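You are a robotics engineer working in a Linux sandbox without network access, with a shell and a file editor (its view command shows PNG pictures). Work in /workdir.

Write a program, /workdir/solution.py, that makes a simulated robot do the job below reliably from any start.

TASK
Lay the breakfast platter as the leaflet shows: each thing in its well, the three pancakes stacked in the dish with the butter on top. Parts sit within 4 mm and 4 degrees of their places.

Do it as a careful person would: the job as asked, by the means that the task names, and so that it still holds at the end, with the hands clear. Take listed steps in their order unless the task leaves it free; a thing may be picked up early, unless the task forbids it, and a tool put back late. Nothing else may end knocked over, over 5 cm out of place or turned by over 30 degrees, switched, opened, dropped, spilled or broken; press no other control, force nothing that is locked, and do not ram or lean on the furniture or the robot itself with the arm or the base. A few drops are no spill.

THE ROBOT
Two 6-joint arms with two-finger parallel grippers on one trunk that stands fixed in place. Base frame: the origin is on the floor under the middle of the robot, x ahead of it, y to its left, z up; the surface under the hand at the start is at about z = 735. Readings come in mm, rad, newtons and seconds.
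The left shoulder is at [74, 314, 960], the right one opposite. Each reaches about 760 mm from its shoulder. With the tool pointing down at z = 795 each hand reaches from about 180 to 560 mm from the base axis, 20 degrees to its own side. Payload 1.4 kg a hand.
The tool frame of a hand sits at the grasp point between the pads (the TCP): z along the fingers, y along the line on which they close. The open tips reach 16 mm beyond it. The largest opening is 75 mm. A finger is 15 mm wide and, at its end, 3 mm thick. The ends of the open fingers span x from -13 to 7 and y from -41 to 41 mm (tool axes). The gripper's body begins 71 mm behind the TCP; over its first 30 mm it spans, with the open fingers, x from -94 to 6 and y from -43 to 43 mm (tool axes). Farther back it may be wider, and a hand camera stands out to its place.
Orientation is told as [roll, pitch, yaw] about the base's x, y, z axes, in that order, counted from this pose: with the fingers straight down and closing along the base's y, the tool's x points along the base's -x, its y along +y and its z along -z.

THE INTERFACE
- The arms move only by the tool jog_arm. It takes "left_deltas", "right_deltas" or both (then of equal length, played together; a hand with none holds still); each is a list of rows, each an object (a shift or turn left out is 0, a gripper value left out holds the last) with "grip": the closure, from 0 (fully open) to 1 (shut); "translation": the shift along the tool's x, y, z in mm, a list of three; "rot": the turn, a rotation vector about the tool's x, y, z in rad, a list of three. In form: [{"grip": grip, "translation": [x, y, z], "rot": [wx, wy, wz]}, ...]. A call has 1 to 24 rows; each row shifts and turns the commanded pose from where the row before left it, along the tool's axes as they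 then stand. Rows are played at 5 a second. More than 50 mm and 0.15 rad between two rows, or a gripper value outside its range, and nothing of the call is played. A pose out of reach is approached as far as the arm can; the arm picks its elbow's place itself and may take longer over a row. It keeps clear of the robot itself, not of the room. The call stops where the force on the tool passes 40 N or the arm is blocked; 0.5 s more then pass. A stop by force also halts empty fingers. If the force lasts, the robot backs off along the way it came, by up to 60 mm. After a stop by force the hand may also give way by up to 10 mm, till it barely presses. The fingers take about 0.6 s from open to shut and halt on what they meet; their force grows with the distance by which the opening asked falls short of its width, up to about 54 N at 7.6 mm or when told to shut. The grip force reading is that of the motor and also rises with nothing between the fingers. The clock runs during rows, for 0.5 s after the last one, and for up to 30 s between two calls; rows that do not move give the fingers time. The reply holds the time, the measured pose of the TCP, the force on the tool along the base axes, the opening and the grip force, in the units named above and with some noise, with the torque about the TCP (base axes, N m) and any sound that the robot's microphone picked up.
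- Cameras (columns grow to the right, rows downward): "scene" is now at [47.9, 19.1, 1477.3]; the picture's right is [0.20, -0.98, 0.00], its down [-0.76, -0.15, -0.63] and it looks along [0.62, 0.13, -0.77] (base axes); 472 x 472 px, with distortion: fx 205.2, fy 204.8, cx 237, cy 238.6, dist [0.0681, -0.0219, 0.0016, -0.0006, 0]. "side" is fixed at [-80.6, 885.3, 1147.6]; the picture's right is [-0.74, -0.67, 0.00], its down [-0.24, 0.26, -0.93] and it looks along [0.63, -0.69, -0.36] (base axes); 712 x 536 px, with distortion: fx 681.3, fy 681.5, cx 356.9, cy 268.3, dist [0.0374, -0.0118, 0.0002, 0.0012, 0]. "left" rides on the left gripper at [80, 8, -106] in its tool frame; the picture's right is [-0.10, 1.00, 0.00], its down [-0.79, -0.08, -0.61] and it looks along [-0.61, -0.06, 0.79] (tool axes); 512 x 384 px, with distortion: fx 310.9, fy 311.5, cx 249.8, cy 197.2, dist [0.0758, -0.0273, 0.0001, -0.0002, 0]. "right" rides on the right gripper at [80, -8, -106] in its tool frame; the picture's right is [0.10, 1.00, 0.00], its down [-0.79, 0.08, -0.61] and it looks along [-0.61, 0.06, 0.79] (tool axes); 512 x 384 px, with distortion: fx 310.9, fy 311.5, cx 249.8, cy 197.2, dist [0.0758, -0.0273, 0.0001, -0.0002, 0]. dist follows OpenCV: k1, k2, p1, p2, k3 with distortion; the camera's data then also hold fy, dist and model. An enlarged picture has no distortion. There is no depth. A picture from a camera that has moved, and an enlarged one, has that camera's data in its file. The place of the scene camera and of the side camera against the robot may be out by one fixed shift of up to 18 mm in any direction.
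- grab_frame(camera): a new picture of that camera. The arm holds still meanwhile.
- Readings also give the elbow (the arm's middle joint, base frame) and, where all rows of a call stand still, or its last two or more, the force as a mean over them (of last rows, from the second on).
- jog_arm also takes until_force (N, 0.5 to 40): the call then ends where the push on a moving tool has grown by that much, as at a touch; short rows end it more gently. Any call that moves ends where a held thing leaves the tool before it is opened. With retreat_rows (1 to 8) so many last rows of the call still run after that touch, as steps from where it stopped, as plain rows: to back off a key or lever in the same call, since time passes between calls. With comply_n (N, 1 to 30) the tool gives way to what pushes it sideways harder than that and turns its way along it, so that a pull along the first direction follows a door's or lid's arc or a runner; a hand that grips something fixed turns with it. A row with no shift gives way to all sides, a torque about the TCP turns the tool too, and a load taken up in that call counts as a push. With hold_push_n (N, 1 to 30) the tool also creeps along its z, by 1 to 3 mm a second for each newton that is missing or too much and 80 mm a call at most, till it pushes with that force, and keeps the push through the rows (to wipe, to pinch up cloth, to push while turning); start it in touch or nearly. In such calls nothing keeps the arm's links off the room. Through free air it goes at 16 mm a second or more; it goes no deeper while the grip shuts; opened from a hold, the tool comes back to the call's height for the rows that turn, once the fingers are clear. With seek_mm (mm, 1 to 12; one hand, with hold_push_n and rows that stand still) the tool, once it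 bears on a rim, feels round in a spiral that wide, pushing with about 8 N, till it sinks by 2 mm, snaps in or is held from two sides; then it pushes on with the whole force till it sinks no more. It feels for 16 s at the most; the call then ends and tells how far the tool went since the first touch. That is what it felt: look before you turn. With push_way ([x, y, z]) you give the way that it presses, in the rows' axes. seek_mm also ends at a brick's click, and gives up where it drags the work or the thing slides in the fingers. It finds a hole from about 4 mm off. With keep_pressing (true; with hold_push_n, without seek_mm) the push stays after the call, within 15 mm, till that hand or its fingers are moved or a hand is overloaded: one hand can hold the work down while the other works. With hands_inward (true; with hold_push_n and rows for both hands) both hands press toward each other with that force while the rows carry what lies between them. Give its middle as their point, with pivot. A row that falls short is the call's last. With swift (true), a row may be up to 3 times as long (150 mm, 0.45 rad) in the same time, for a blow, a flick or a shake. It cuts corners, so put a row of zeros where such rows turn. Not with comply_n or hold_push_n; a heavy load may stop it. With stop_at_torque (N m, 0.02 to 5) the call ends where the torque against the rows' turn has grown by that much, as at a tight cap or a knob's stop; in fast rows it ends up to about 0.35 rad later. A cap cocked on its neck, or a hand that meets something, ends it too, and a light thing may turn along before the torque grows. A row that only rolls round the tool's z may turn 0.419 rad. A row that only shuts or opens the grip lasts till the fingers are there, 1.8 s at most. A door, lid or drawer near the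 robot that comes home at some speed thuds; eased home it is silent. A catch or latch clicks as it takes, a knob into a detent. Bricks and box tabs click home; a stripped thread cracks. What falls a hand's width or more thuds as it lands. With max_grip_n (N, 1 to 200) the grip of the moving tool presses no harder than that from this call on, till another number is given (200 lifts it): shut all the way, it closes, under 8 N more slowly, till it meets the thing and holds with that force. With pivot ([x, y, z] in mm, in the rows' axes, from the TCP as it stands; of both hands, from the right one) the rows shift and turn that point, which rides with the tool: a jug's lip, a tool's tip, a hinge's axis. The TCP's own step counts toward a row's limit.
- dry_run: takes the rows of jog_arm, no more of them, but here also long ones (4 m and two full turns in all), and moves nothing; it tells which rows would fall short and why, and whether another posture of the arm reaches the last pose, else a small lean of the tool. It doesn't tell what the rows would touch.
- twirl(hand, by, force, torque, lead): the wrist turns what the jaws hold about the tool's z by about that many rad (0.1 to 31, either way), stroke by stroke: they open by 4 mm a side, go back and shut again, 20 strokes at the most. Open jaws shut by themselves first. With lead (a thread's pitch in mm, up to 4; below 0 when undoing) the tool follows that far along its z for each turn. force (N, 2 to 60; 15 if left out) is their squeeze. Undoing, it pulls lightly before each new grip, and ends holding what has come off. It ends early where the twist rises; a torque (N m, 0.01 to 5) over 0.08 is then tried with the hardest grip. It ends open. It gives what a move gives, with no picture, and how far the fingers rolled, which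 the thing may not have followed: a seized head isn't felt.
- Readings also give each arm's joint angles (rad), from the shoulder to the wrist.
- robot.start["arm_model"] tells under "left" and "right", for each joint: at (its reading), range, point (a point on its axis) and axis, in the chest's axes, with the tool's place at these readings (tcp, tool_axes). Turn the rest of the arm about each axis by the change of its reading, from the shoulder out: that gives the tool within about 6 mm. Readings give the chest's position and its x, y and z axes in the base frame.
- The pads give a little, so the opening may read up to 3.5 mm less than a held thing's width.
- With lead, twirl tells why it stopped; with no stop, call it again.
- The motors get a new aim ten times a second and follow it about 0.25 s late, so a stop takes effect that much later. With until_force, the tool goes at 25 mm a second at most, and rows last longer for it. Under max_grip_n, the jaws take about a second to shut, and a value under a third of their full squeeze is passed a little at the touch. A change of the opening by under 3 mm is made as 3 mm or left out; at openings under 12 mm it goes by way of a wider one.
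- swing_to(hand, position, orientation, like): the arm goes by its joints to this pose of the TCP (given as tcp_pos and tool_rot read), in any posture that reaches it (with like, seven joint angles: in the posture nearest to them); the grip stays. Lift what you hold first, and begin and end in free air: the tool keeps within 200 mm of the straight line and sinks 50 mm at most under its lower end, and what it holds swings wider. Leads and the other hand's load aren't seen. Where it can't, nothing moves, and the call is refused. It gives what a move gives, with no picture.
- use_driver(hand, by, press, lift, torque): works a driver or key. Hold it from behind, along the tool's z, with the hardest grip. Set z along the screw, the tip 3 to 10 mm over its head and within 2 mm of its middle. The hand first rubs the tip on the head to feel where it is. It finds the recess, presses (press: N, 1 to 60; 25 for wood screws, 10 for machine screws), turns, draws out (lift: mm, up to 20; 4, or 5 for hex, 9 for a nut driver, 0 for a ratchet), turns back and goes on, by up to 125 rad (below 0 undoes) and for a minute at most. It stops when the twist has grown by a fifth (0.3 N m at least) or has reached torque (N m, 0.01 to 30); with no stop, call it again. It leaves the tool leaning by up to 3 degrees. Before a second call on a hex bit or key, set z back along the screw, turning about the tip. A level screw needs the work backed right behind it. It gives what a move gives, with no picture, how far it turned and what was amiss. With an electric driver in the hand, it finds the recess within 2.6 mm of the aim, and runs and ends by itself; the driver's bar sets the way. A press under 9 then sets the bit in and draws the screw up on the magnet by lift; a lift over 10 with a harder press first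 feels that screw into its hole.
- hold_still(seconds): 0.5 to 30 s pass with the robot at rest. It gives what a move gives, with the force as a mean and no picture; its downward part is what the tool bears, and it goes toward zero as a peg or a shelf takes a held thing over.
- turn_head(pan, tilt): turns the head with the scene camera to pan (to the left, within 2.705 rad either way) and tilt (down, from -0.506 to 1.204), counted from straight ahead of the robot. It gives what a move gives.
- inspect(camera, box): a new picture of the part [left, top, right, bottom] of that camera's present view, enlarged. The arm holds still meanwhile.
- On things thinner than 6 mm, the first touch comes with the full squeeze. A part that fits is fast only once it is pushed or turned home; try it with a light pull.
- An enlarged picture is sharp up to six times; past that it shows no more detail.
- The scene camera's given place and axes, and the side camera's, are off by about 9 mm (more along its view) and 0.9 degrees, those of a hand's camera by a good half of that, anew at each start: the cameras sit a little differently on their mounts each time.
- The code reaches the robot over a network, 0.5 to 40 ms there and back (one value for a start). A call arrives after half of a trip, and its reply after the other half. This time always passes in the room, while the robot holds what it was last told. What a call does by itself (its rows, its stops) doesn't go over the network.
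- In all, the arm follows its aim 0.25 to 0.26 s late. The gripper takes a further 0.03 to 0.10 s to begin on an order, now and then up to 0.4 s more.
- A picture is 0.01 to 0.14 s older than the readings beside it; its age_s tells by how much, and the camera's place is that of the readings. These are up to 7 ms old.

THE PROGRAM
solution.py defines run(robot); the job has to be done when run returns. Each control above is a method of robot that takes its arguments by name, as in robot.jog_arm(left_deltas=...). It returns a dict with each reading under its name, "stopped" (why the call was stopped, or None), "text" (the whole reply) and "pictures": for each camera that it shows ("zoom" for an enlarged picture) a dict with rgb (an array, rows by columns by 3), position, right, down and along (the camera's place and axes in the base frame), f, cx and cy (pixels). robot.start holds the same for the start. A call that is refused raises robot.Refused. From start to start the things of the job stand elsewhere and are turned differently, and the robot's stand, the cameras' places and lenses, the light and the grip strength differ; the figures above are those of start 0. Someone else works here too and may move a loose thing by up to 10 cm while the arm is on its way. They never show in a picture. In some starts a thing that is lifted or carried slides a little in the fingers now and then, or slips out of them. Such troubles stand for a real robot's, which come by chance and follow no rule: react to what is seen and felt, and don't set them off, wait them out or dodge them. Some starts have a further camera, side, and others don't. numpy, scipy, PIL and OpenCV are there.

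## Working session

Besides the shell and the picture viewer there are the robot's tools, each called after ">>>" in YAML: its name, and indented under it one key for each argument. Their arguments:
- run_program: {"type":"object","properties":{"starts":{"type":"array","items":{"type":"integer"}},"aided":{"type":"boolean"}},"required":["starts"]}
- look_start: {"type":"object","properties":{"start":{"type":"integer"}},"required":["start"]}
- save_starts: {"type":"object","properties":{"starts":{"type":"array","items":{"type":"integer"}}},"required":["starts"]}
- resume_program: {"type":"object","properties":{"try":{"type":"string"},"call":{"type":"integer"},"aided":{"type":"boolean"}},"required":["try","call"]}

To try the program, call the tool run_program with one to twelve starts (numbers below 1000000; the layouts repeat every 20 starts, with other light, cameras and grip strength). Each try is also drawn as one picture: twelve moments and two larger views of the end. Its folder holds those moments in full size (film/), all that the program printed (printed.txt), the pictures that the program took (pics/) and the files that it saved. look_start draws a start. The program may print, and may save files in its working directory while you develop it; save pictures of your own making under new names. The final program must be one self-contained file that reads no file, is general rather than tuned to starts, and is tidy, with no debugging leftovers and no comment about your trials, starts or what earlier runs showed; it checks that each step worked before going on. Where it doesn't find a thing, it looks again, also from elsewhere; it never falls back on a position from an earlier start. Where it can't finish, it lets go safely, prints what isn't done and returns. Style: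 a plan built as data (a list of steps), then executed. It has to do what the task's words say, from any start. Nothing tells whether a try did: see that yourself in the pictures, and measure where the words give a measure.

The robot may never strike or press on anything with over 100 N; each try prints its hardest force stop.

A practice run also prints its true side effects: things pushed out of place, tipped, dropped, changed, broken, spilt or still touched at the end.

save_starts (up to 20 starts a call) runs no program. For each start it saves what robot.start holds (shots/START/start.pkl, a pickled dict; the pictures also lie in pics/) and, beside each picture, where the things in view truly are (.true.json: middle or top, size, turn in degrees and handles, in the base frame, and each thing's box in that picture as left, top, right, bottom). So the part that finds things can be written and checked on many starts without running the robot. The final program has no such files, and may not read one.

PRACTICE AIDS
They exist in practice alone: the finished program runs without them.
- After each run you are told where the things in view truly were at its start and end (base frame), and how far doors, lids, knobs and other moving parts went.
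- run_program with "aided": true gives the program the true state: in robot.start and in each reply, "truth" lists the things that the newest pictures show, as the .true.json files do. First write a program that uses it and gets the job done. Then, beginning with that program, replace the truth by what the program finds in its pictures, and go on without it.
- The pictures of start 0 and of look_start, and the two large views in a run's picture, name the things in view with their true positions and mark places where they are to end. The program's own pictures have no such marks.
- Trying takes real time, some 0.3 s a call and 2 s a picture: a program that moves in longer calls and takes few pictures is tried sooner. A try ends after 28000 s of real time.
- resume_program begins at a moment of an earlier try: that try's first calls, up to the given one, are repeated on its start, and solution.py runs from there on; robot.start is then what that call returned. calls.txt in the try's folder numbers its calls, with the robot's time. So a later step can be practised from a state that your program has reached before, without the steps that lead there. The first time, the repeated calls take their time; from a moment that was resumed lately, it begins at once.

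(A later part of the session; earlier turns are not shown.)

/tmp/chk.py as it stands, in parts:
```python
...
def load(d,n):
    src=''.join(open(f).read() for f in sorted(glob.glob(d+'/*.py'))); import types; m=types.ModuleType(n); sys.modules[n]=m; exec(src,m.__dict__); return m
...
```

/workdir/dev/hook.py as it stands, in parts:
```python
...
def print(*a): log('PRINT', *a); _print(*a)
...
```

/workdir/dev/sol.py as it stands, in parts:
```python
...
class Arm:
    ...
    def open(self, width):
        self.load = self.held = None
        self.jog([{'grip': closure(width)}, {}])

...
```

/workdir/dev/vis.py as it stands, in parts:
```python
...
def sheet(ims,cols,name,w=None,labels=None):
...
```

```bash
cd /workdir/dev; sed -n '430,496p' ../runs/025_start15/calls.txt | awk '{printf "%s:%s:%s ", $1,$2,substr($4,1,4)}'; echo; ls ../runs/025_start15/pics | grep png | tail -n 24 | tr '\n' ' '; cat src/h_hand.py; cat src/c_parts.py
```

```text
430:943.5:jog_ 431:944.7:jog_ 432:947.5:jog_ 433:948.7:jog_ 434:948.7:grab 435:954.7:jog_ 436:958.0:jog_ 437:958.0:grab 438:964.4:jog_ 439:969.7:jog_ 440:971.1:jog_ 441:971.1:grab 442:978.0:jog_ 443:982.2:jog_ 444:982.2:grab 445:987.8:jog_ 446:987.8:grab 447:990.9:jog_ 448:992.4:jog_ 449:994.4:jog_ 450:996.0:jog_ 451:997.9:jog_ 452:998.6:jog_ 453:1000.8:jog_ 454:1006.3:jog_ 455:1007.5:jog_ 456:1007.5:grab 457:1009.5:jog_ 458:1009.5:grab 459:1011.4:jog_ 460:1021.8:jog_ 461:1023.4:jog_ 462:1025.3:jog_ 463:1026.5:jog_ 464:1029.1:jog_ 465:1030.5:jog_ 466:1030.5:grab 467:1036.2:jog_ 468:1041.5:jog_ 469:1042.4:jog_ 470:1042.5:grab 471:1048.4:jog_ 472:1048.5:grab 473:1053.2:jog_ 474:1055.7:jog_ 475:1061.2:jog_ 476:1061.2:insp 477:1061.2:insp 478:1061.3:insp 479:1061.3:insp 480:1061.3:insp 481:1061.4:insp 482:1073.3:jog_ 483:1073.3:grab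 484:1078.7:jog_ 485:1081.2:jog_ 486:1084.3:jog_ 487:1084.3:grab 488:1091.2:jog_ 489:1091.2:grab 490:1098.3:jog_ 491:1098.3:insp 492:1098.4:insp 493:1098.4:insp 494:1098.5:insp 495:1098.5:insp 496:1098.5:insp 
486_right.png 490_right.png 493_right.png 496_right.png 506_right.png 508_right.png 516_right.png 521_right.png 523_right.png 527_zoom.png 528_zoom.png 529_zoom.png 530_zoom.png 531_zoom.png 532_zoom.png 534_right.png 538_right.png 540_right.png 543_zoom.png 544_zoom.png 545_zoom.png 546_zoom.png 547_zoom.png 548_zoom.png 

# ---------------------------------------------------------------- the hand's shape and its grasps

FULL_OPENING = 75.
# Sections through a finger, in tool axes: z, front edge x, back edge x, thickness.
FINGER = np.array([(16, 7, -6, 3), (6, 7.5, -14, 4.5), (-5, 8, -23, 6), (-15, 8.5, -32, 8), (-25, 9, -42, 12),
                   (-33, 9.5, -54, 15.5), (-41, 10, -68, 19), (-47, 10.5, -93, 22), (-62, 11, -94, 23)])
FINGER_POINTS = np.array([(x, y, z) for z, front, back, thick in FINGER
                          for x in np.linspace(back, front, int((front - back) / (7 + thick / 2)) + 2)
                          for y in ((0, thick) if z > 10 or x in (back, front) else (thick,))])
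BODY_POINTS = np.array([(x, y, -66) for x in np.linspace(-96, 8, 6) for y in np.linspace(-43, 43, 5)]
                       + [(x, y, z) for x in (-100, 6) for y in (-43, -14, 14, 43) for z in (-82, -102)]
                       + [(x, 0, -111) for x in (20, 40, 60)]
                       + [(x, y, z) for x, z in ((71, -113), (88, -99), (103, -117)) for y in (-20, 0, 20)], float)
OUTERMOST = np.vstack([BODY_POINTS[[0, 4, 25, 29]], BODY_POINTS[30:46], BODY_POINTS[-9:], [(0, 0, 0)]])
MOTOR_RADIUS = 42.


def finger_points(T, opening):
    """Points on the fingers, for any array of tool poses and openings."""
    half = np.asarray(opening)[..., None, None] / 2 * T[..., None, :3, 1]
    return np.concatenate([apply(T, FINGER_POINTS) + half, apply(T, FINGER_POINTS * (1, -1, 1)) - half], -2)


def motor_centres(hand, q, T):
    """The middles of the three wrist motors, for any array of joint angles and their tool poses."""
    azimuth, pitch = -SIDES[hand] * q[..., 0], q[..., 1:4].sum(-1, keepdims=True) - np.pi / 2
    radial = np.stack([np.cos(azimuth), np.sin(azimuth), 0 * azimuth], -1)
    wrist = T[..., :3, 3] - T[..., :3, :3] @ WRIST_TO_TCP
    return np.stack([wrist, wrist + 72 * (radial * np.sin(pitch) + UP * np.cos(pitch)),
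                     wrist - 74 * (radial * np.cos(pitch) - UP * np.sin(pitch))], -2)


def trunk_gap(hand, q):
    """How far a hand at these joint readings stays from where the robot halts it for its own trunk's sake."""
    T = forward(hand, q)
    points, motors = apply(T, OUTERMOST), motor_centres(hand, q, T)

    def from_slab(p):
        return np.linalg.norm(np.maximum(np.abs(p - (27, 0, 835)) - (128, 440, 30), 0), axis=-1).min(-1)

    def from_column(p):
        d = np.abs(p - shoulder(hand) + 30 * UP)
        return np.linalg.norm(np.maximum(d - 65 * UP, 0), axis=-1).min(-1)
    return np.minimum.reduce([from_slab(points) - 16, from_slab(motors) - 62, from_column(points) - 66, from_column(motors) - 130])


def hand_triangles(opening):
    """What hides things from the hand's own camera, slightly enlarged."""
    def skin(sections):
        rings = np.array([[(x0, y0, z), (x1, y0, z), (x1, y1, z), (x0, y1, z)] for z, x0, x1, y0, y1 in sections])
        a, b = rings[:-1], rings[1:]
        a2, b2 = np.roll(a, 1, 1), np.roll(b, 1, 1)
        return np.stack([a, a2, b, a2, b2, b], 2).reshape(-1, 3, 3)
    finger = skin([(z + 2, back - 1, front + 1, opening / 2 - 1 - z / 40, opening / 2 + thick + 2)
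                   for z, front, back, thick in FINGER[[0, 3, 7, 8]]])
    faces = np.vstack([finger, finger * (1, -1, 1), skin([(z, -94, 10, -66, 66) for z in (-59, -100)])])
    return np.vstack([faces, faces[:, ::-1]])


@dataclass
class Spot:
    """Where the pads meet a thing that stands as it is meant to; heights count from its bottom."""
    width: float
    height: float
    tips: float = 0.            # the least height of the fingertips
    x: float = 0.
    y: float = 0.
    yaw: float = 0.             # degrees
    lean: float = 0.            # degrees
    depth: float = 8.           # how far the tips reach past the spot
    cost: float = 0.
    pitches: range = range(-140, 141, 7)    # degrees about the line on which the fingers close


class Grasps:
    """The tool's poses in a thing's frame: [variant that the thing's symmetry makes equal, type of grasp]."""

    def __init__(self, kind, force, symmetry, spots, frame=np.eye(3)):
        bottom = (SHAPES[kind].vertices @ frame)[:, 2].min()
        poses, rows = [], []
        for spot in spots:
            for pitch in spot.pitches:
                R = rot_x(spot.lean * DEG) @ rot_z(spot.yaw * DEG) @ rot_y(pitch * DEG) @ DOWN
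                drop = max(-R[2] @ (x, 0, spot.depth) for x in FINGER[0, 1:3])
                at = np.array([spot.x, spot.y, bottom + max(spot.height, spot.tips + drop)])
                poses.append(pose(frame) @ pose(R, at - (FINGER[0, 0] - spot.depth) * R[:, 2]))
                rows.append((spot.width, spot.cost))
        self.poses = np.array([pose(rot_z(a)) for a in around(symmetry)])[:, None] @ np.array(poses)
        self.force, (self.width, self.cost) = force, np.array(rows).T


STEEP = range(-48, 49, 4)
CUTLERY_SPOTS = [Spot(19.2, tips + 3.5, tips, x, yaw=yaw, cost=cost + shallow, pitches=STEEP) for yaw in (0, 180)
                 for x, cost in ((3.5, .5), (-10, .1), (-25, 0), (-45, .5), (-67, 1)) for tips, shallow in ((5.5, 0), (7.5, 1))]
CUTLERY_SPOTS += [Spot(4.9, 7, 3, x, yaw=yaw, depth=4, pitches=pitches)        # by the neck, where room is scarce
                  for yaw, x, pitches in ((0, 19.5, range(-28, 1, 4)), (180, 22, range(-28, -11, 4)))]
GRASPS = {kind: Grasps(kind, *rest) for kind, rest in {      # force, symmetry, spots
    'dish': (200, 36, [Spot(3.6, 20, 12.5, x, 63.6, yaw, lean=-6, pitches=STEEP[::2]) for x, yaw in ((-3.4, 0), (3.4, 180))]),
    'pancake': (3, 36, [Spot(56, 13, 4), Spot(56, 17, 8, cost=.7)]),
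    'butter': (3, 4, [Spot(22.2, 8, 3, pitches=STEEP), Spot(22.2, 12, 7, cost=1, pitches=STEEP),
                      Spot(22.2, 7.6, -20, depth=6, cost=2)]),
    'egg cup': (30, 36, [Spot(42, 35, depth=11)]),
    'egg': (10, 36, [Spot(42.6, 24), Spot(42.6, 24, depth=4, cost=1.5)]
            + [Spot(54, 27, lean=lean, cost=2, pitches=range(1)) for lean in (-90, 90)]),
    'cruet': (30, 36, [Spot(41.6, 32), Spot(41.6, 42, cost=.5)]),
    'pot': (30, 36, [Spot(46, 20, 9), Spot(46, 30, cost=.5)]),
    'lid': (30, 36, [Spot(14.6, 22, 14)]),
    'cup': (30, 1, [Spot(58, 38, yaw=side + yaw, cost=abs(yaw) / 60) for side in (0, 180) for yaw in range(-30, 31, 10)]),
    'napkin': (12, 1, [Spot(32, 16, 8.5, x, yaw=yaw, cost=abs(x) / 45, pitches=STEEP) for yaw in (0, 180) for x in (0, -28, 28)],
               rot_y(-np.pi / 2)),
    'fork': (30, 1, CUTLERY_SPOTS),
    'spoon': (30, 1, CUTLERY_SPOTS),
}.items()}

PROFILES = {
    'dish': [(0, 0, 'blue'), (54, 0, 'blue'), (54, 4.2, 'blue'), (64, 7.8, 'blue'), (66.1, 26, 'blue'), (64.8, 27, 'blue'), (62.5, 26, 'blue'), (60.6, 9.9, 'blue'), (53, 6, 'blue'), (0, 6, '')],
    'pancake': [(0, 0, 'crust'), (25.1, 0, 'crumb'), (27.6, 2.8, 'crumb'), (28.2, 7, 'crumb'), (28, 17, 'crumb'), (26.9, 21.5, 'crumb'), (25.6, 24, 'crust'), (0, 24, '')],
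    'egg cup': [(0, 0, 'white'), (20, 0, 'white'), (20, 4.4, 'white'), (10.6, 10, 'white'), (10, 15.6, 'white'), (17.1, 25, 'white'), (21.1, 36.8, 'white'), (20, 38, 'white'), (17.8, 38, 'white'), (14, 26.5, 'white'), (0, 22, '')],
    'egg': [(21 * np.sin(a) * (1 + .21 * np.cos(a) - .03 * np.cos(a) ** 3), 27.1 * (1 - np.cos(a)), 'shell') for a in np.linspace(0, np.pi, 19)],
    'cup': [(0, 0, 'blue'), (23.8, 0, 'blue'), (24, 4, 'blue'), (27.8, 9.9, 'blue'), (29.5, 57.8, 'blue'), (28.4, 58.8, 'blue'), (26.9, 57.8, 'blue'), (25, 9, 'blue'), (0, 9, '')],
    'cruet': [(0, 0, 'amber'), (20, 0, 'amber'), (20.9, 1, 'amber'), (20.8, 43.7, 'amber'), (17.9, 53, 'amber'), (13.7, 57.7, 'amber'), (8.7, 62.1, 'amber'), (8.8, 75.8, 'amber'), (9.9, 78, 'amber'), (7.1, 78, 'cork'), (8.6, 90, 'cork'), (0, 90, '')],
    'pot': [(0, 0, 'white'), (22, 0, 'white'), (23, 1.4, 'white'), (22.9, 39.9, 'white'), (19.4, 39.7, 'white'), (19.5, 29.8, 'jam'), (0, 29.8, '')],
    'lid': [(0, 0, 'white'), (17.7, 0, 'white'), (18, 6, 'white'), (24, 6, 'white'), (24.1, 8.8, 'white'), (5.4, 13.5, 'red'), (6.9, 19.6, 'red'), (7.4, 24.3, 'red'), (4.2, 27, 'red'), (0, 27, '')],
    'napkin': [(0, 0, 'red'), (15.45, 0, 'red'), (15.45, 55.4, 'band'), (16.3, 55.7, 'band'), (16.3, 74.3, 'band'), (15.45, 74.6, 'red'), (15.45, 130, 'red'), (0, 130, '')],
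    'ring': [(0, 0, 'green'), (15, 0, 'green'), (18, 14, 'green'), (15.5, 14, 'green'), (13, 3, 'green'), (0, 3, '')],
}
CREASES = {'dish': (4, 6, 7), 'pancake': (1, 6), 'egg cup': (8, 9), 'cup': (4, 6), 'pot': (3, 4, 5), 'napkin': (3, 4), 'cruet': (9,), 'ring': (3,)}
EXTRA = {'cup': [tube([(29, 48.7), (38, 48.8), (44.1, 46.1), (45.9, 39.1), (45, 29.2), (41.7, 23.9), (35.9, 22), (28, 19.9)], 2.9, 'blue')]}
def make(name, profile=None):
    return Shape(lathe(profile or PROFILES[name]), *EXTRA.get(name, ()), creases=CREASES.get(name, ()))
SHAPES = {name: make(name) for name in PROFILES}
SHAPES['bare cup'] = Shape(lathe(PROFILES['cup']), creases=CREASES['cup'])
SHAPES['butter'] = Shape(bar(-11.1, 11.1, 22.2, 0, 15.2, 'butter', 1.5))
HANDLE = bar(-75.5, 8, 19.2, 0, 15.8, 'handle', 3.3), bar(8, 32, 5.6, 6.4, 9.4, 'steel')
SHAPES['fork'] = Shape(*HANDLE, bar(32.2, 44.2, 19.4, 6.4, 9.4, 'steel'), *[bar(44.2, 76, 2.8, 6.4, 9.4, 'steel', y=y) for y in (-8.3, -2.75, 2.75, 8.3)])
SHAPES['spoon'] = Shape(*HANDLE, ellipsoid((53.1, 0, 9), (23.1, 14.1, 4.8), 'steel'))

# Lightness, pinkness and yellowness against those of the platter's wood, and how much each varies.
COLOURS = {
    'wood': ((-.05, 0, -.01), (.3, .035, .08)), 'green': ((.19, -.16, -.35), (.35, .035, .05)),
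    'amber': ((-.45, .01, .26), (.3, .08, .2)), 'band': ((.2, .01, -.35), (.25, .04, .05)),
    'blue': ((-.25, -.04, -.7), (.6, .06, .12)), 'butter': ((.28, -.15, -.09), (.3, .045, .1)),
    'cork': ((.14, -.045, -.1), (.3, .035, .07)), 'crumb': ((.1, -.08, -.13), (.28, .05, .1)),
    'crust': ((-.09, .07, .155), (.2, .05, .09)), 'handle': ((-.5, .06, -.22), (.25, .05, .07)),
    'jam': ((-.85, .6, -.11), (.35, .22, .13)), 'red': ((-.32, .41, -.13), (.28, .14, .13)),
    'shell': ((0, .015, .015), (.28, .03, .08)), 'steel': ((.2, .02, -.455), (.45, .035, .07)),
    'white': ((.28, .02, -.45), (.3, .035, .06)),
}


def tilts(*rings):
    """Rotations that lean the z axis; each ring is (degrees, number of directions)."""
    return [turn(deg * DEG * np.array([np.cos(a), np.sin(a), 0])) for deg, n in rings for a in around(n)]


def spun(rotations, n, period=2 * np.pi):
    return [rot_z(a) @ R for a in np.arange(n) * period / n for R in rotations]


STANDING, TOPPLED = tilts((0, 1), (20, 6)), tilts((45, 8), (70, 12), (95, 14), (120, 10), (155, 6), (180, 1))
FLAT = [np.eye(3)]
ROLLED = [rot_x(a) for a in around(4)[1:]]
# Turns about a thing's own axes that change its outline little, and the faces that it can rest on.
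LOOKALIKES = {'egg': tilts((40, 6), (80, 8), (130, 6), (180, 1)), 'butter': tilts((18, 6))}
BOXES = ('butter', 'fork', 'spoon')
# For each kind: the colour that it is sought by, its likely attitudes, and the less likely ones.
LOOKS = {
    'dish': ('blue', tilts((0, 1), (10, 6)), tilts((20, 8), (40, 8))),
    'cup': ('blue', spun(FLAT, 18), spun([R @ rot_z(a) for R in (rot_x(.35), rot_x(np.pi / 2)) for a in around(6)], 10)),
    'napkin': ('red', spun([rot_y(np.pi / 2)], 24, np.pi), spun([rot_y(1.35)], 36) + FLAT),
    'pot': ('jam', STANDING, TOPPLED),
    'lid': ('red', STANDING, TOPPLED),
    'egg cup': ('white', STANDING, TOPPLED),
    'pancake': ('crust', STANDING, tilts((45, 8), (90, 12))),
    'butter': ('butter', spun(FLAT, 6, np.pi / 2), [T @ R for T in tilts((25, 6)) for R in spun(FLAT, 4, np.pi / 2)] + spun([rot_x(np.pi / 2)], 8, np.pi)),
    'spoon': ('handle', spun(FLAT, 48), spun(ROLLED[:1], 48)),
    'fork': ('handle', spun(FLAT, 48), spun(ROLLED[:1], 48)),
    'cruet': ('amber', STANDING + tilts((90, 24)), tilts((45, 10), (75, 18))),
    'egg': ('shell', tilts((0, 1), (45, 5), (95, 8)), tilts((135, 5), (180, 1))),
}
```

```bash
cd /workdir/dev; python - <<'E'
import cv2,vis
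d='/workdir/runs/025_start15/pics/'
n=['490_right','493_right','496_right','506_right','508_right','516_right','521_right','523_right','534_right','538_right','540_right','544_zoom']
vis.sheet([cv2.imread(d+x+'.png')[...,::-1] for x in n],4,'c15',w=400,labels=n)
E
```

```text
(no output)
```

View /workdir/pics/c15.png

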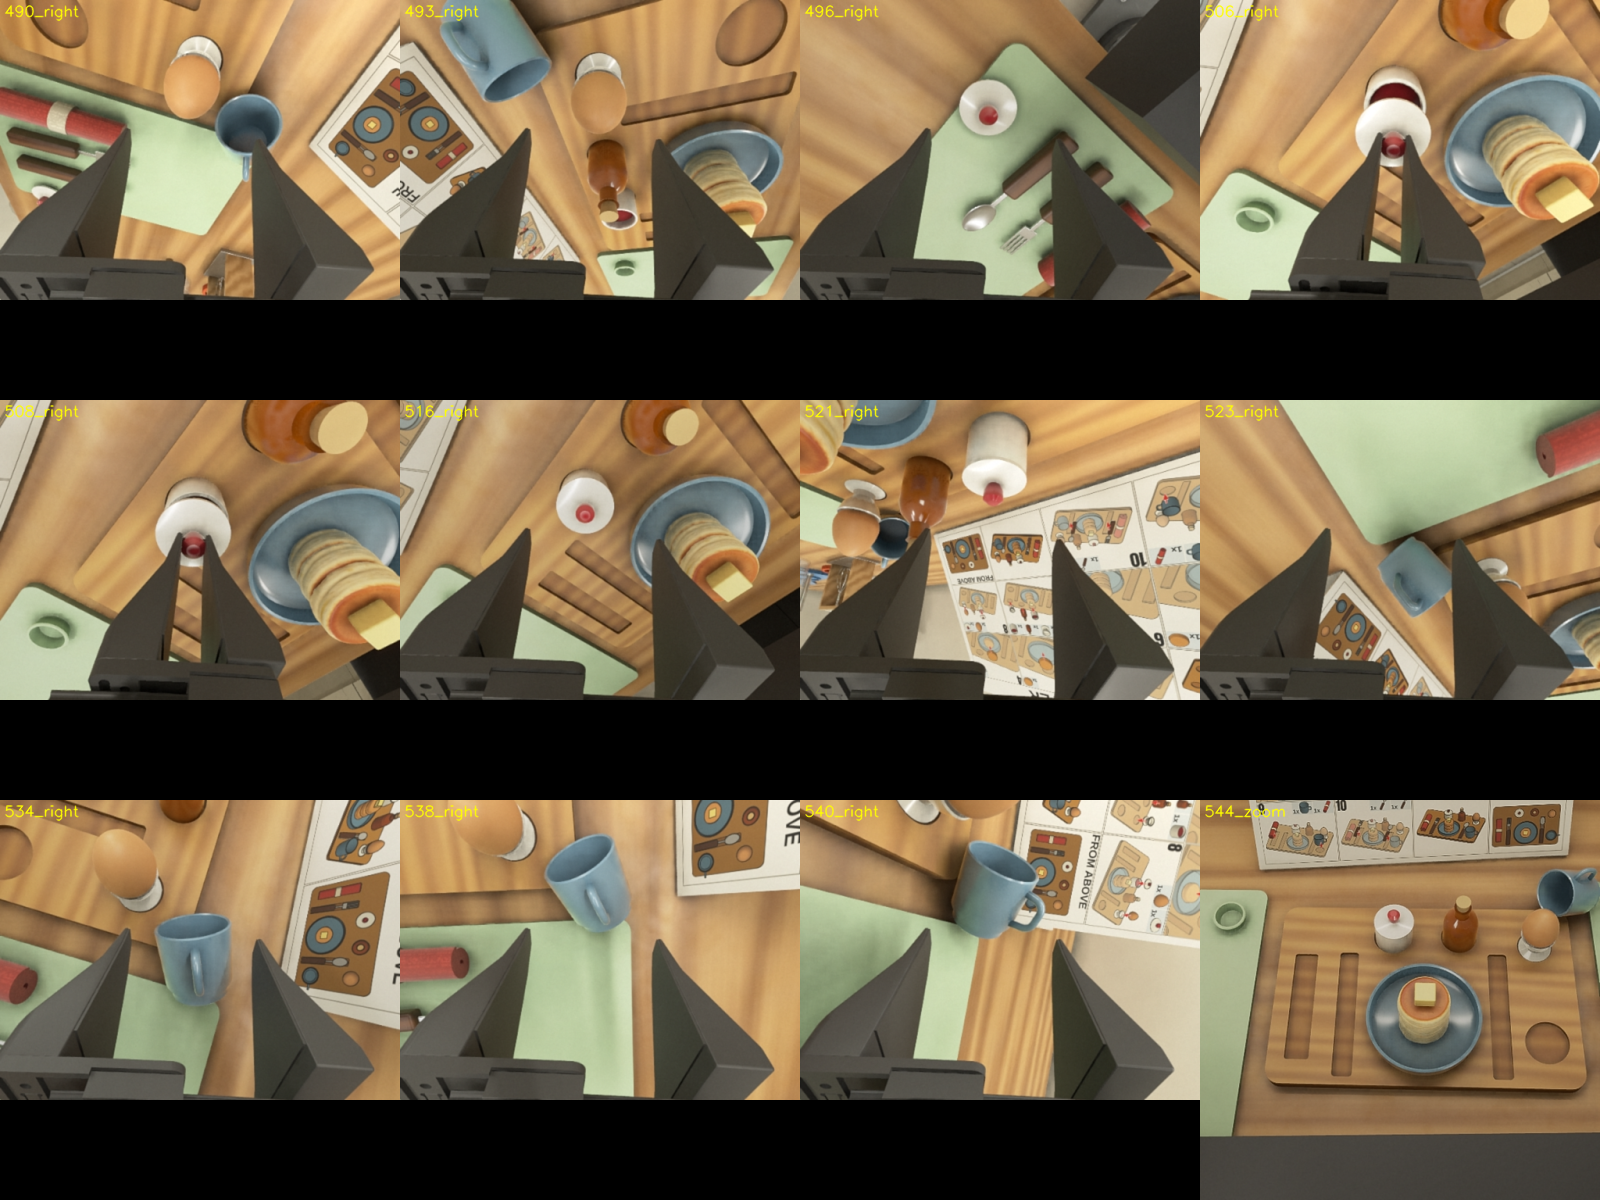

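```bash
cd /workdir/dev; cat > cu2.py <<'E'
import cv2,vis,json,glob,sys,numpy as np
d='/workdir/runs/025_start15/pics/'
ims=[];lab=[]
for f in sorted(glob.glob(d+'*.json')):
    if 'true' in f: continue
    j=json.load(open(f)); n=f.split('/')[-1][:-5]
    if not ims and not lab: print(j.keys()); lab=[None]
    if not ('right' in n or 'left' in n): continue
    p=np.array(j['position']); R=np.array([j['right'],j['down'],j['along']]); c=R@(np.array([465,-265,772.])-p)
    u=j['f']*c[0]/c[2]+j['cx']; v=j['f']*c[1]/c[2]+j['cy']
    if c[2]>0 and -40<u<550 and -40<v<330 and int(n[:3])>150: ims.append(cv2.imread(f[:-5]+'.png')[...,::-1]); lab.append(n+' '+str(p.round().astype(int)))
print(lab)
vis.sheet(ims[-22:-6],4,'c15',w=400,labels=lab[1:][-22:-6])
E
python cu2.py | cut -c1-1500; ls ../runs/025_start15/pics | head -n 6; ls ../runs/025_start15/film
```

```text
dict_keys(['position', 'right', 'down', 'along', 'f', 'cx', 'cy', 'fy', 'dist', 'model', 'age_s'])
[None, '238_left [170 -31 954]', '252_left [311  30 987]', '254_left [317  30 967]', '264_left [ 318   31 1012]', '268_left [149 -67 941]', '286_left [394 -45 858]', '288_left [394 -43 841]', '299_left [397 -45 886]', '303_left [ 248 -204  884]', '307_right [ 326 -206  939]', '316_right [ 399 -103  938]', '318_right [ 399 -102  920]', '325_right [ 401 -103  960]', '328_right [ 403 -323  867]', '354_right [ 561 -245  926]', '359_left [445 -48 830]', '368_left [420 -52 945]', '391_left [423 -50 950]', '403_left [421 -52 988]', '405_left [ 243 -120  914]', '438_right [303 122 881]', '448_left [345 318 866]', '470_right [ 273 -112  864]', '472_right [ 276 -110  840]', '483_right [ 275 -110  888]', '490_right [411 -74 970]', '521_right [303 119 904]', '523_right [ 414 -363  948]', '534_right [ 466 -236  965]', '538_right [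 470 -222  984]', '540_right [ 298 -255  888]']
000_left.json
000_left.png
000_right.json
000_right.png
000_scene.json
000_scene.png
00_0s.png
01_62s.png
02_90s.png
03_139s.png
04_208s.png
05_260s.png
06_370s.png
07_463s.png
08_650s.png
09_889s.png
10_988s.png
11_1099s.png
```

View /workdir/pics/c15.png

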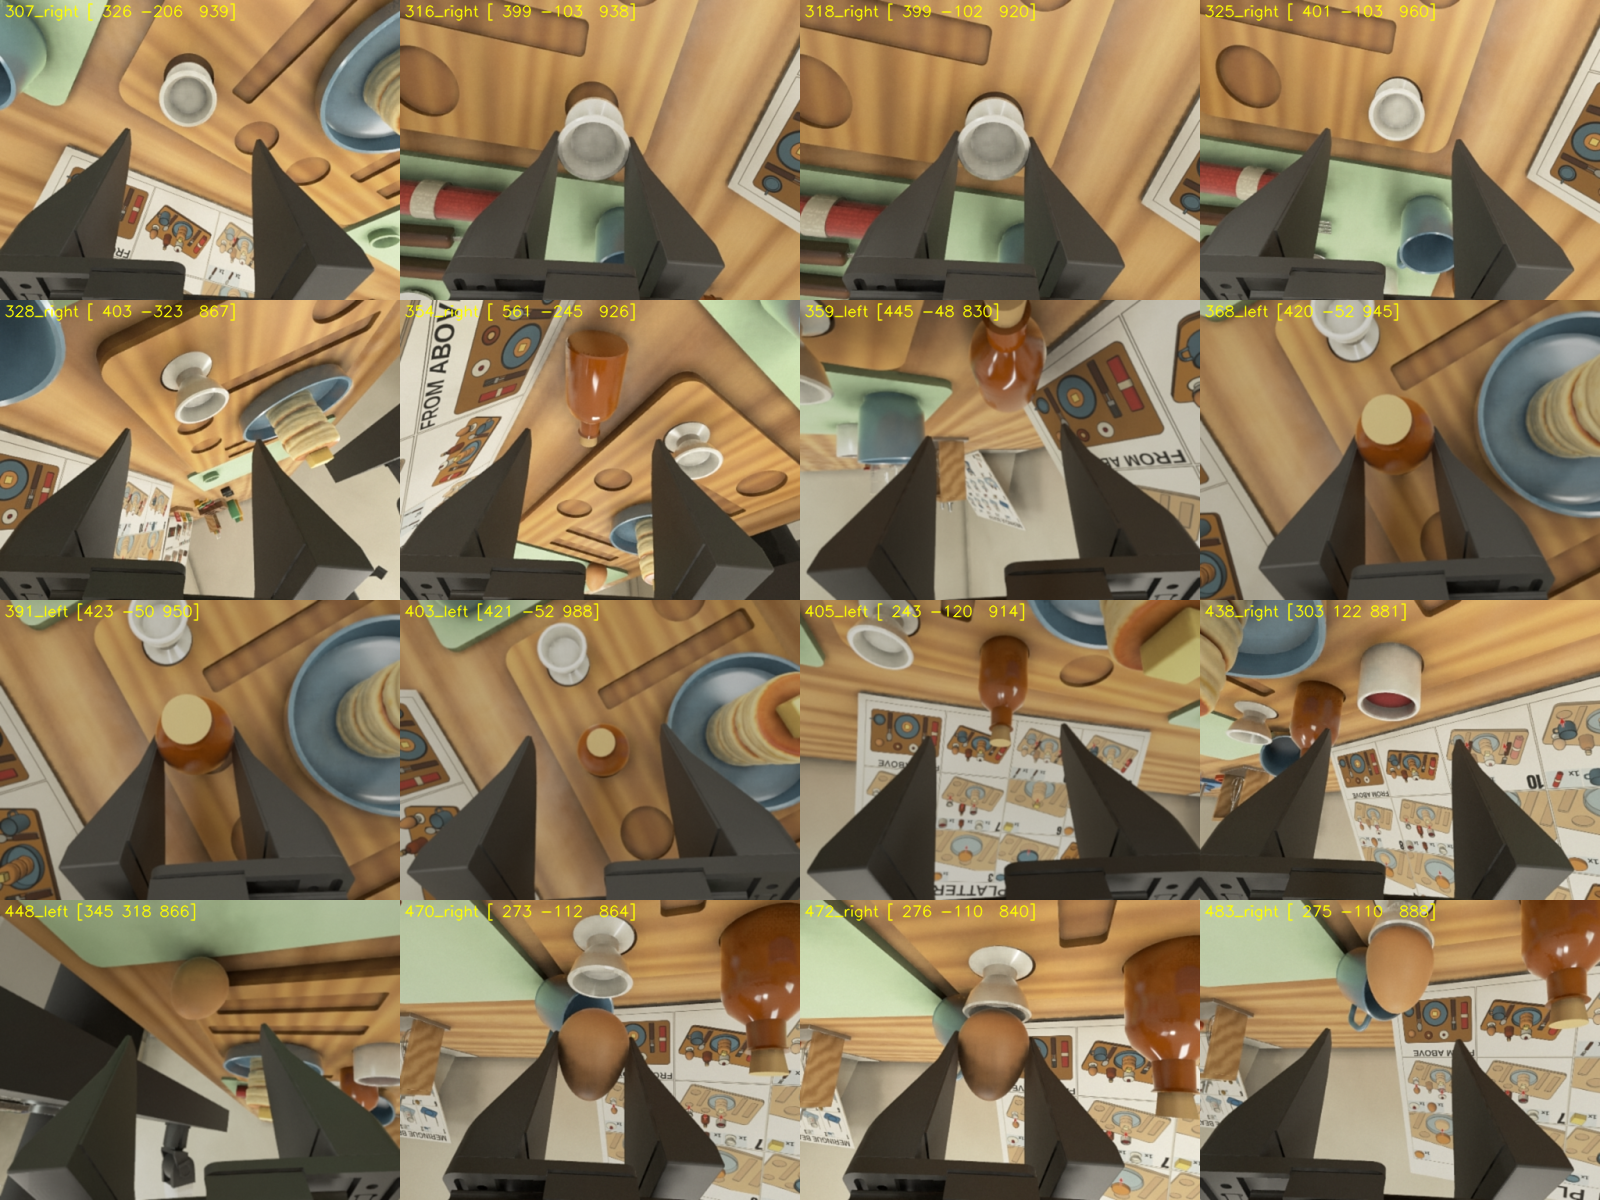

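```bash
cd /workdir/dev; cat > cu2.py <<'E'
import cv2,vis,json,glob,sys,numpy as np
d='/workdir/runs/025_start15/pics/'
ims=[];lab=[]
for f in sorted(glob.glob(d+'*.json')):
    if 'true' in f: continue
    j=json.load(open(f)); n=f.split('/')[-1][:-5]
    if 405<int(n[:3])<439: ims.append(cv2.imread(f[:-5]+'.png')[...,::-1]); lab.append(n+' '+str(np.array(j['position']).round().astype(int)))
for n in ('08_650s','09_889s'): ims.append(cv2.imread(d+'../film/'+n+'.png')[...,::-1]); lab.append(n)
print(lab)
vis.sheet(ims,4,'c15',w=400,labels=lab)
E
python cu2.py | cut -c1-1500; sed -n '360,400p' ../runs/025_start15/calls.txt | awk '{printf "%s:%s:%s ", $1,$2,substr($4,1,4)}'
```

```text
['409_right [ 346 -382  926]', '421_right [449 -60 911]', '423_right [449 -60 917]', '434_right [451 -59 963]', '438_right [303 122 881]', '08_650s', '09_889s']
360:781.8:grab 361:788.0:jog_ 362:788.9:jog_ 363:792.0:jog_ 364:792.0:grab 365:794.4:jog_ 366:796.0:jog_ 367:798.1:jog_ 368:799.6:jog_ 369:801.2:jog_ 370:802.9:jog_ 371:803.6:jog_ 372:805.6:jog_ 373:811.2:jog_ 374:814.5:jog_ 375:814.5:grab 376:817.1:jog_ 377:817.1:grab 378:818.9:jog_ 379:820.5:jog_ 380:822.0:jog_ 381:823.5:jog_ 382:825.0:jog_ 383:826.6:jog_ 384:828.5:jog_ 385:829.7:jog_ 386:832.3:jog_ 387:833.4:jog_ 388:833.5:grab 389:839.1:jog_ 390:844.1:jog_ 391:844.1:grab 392:849.8:jog_ 393:855.2:jog_ 394:856.9:jog_ 395:856.9:grab 396:863.3:jog_ 397:868.6:jog_ 398:869.5:jog_ 399:874.9:jog_ 400:876.6:jog_ 
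```

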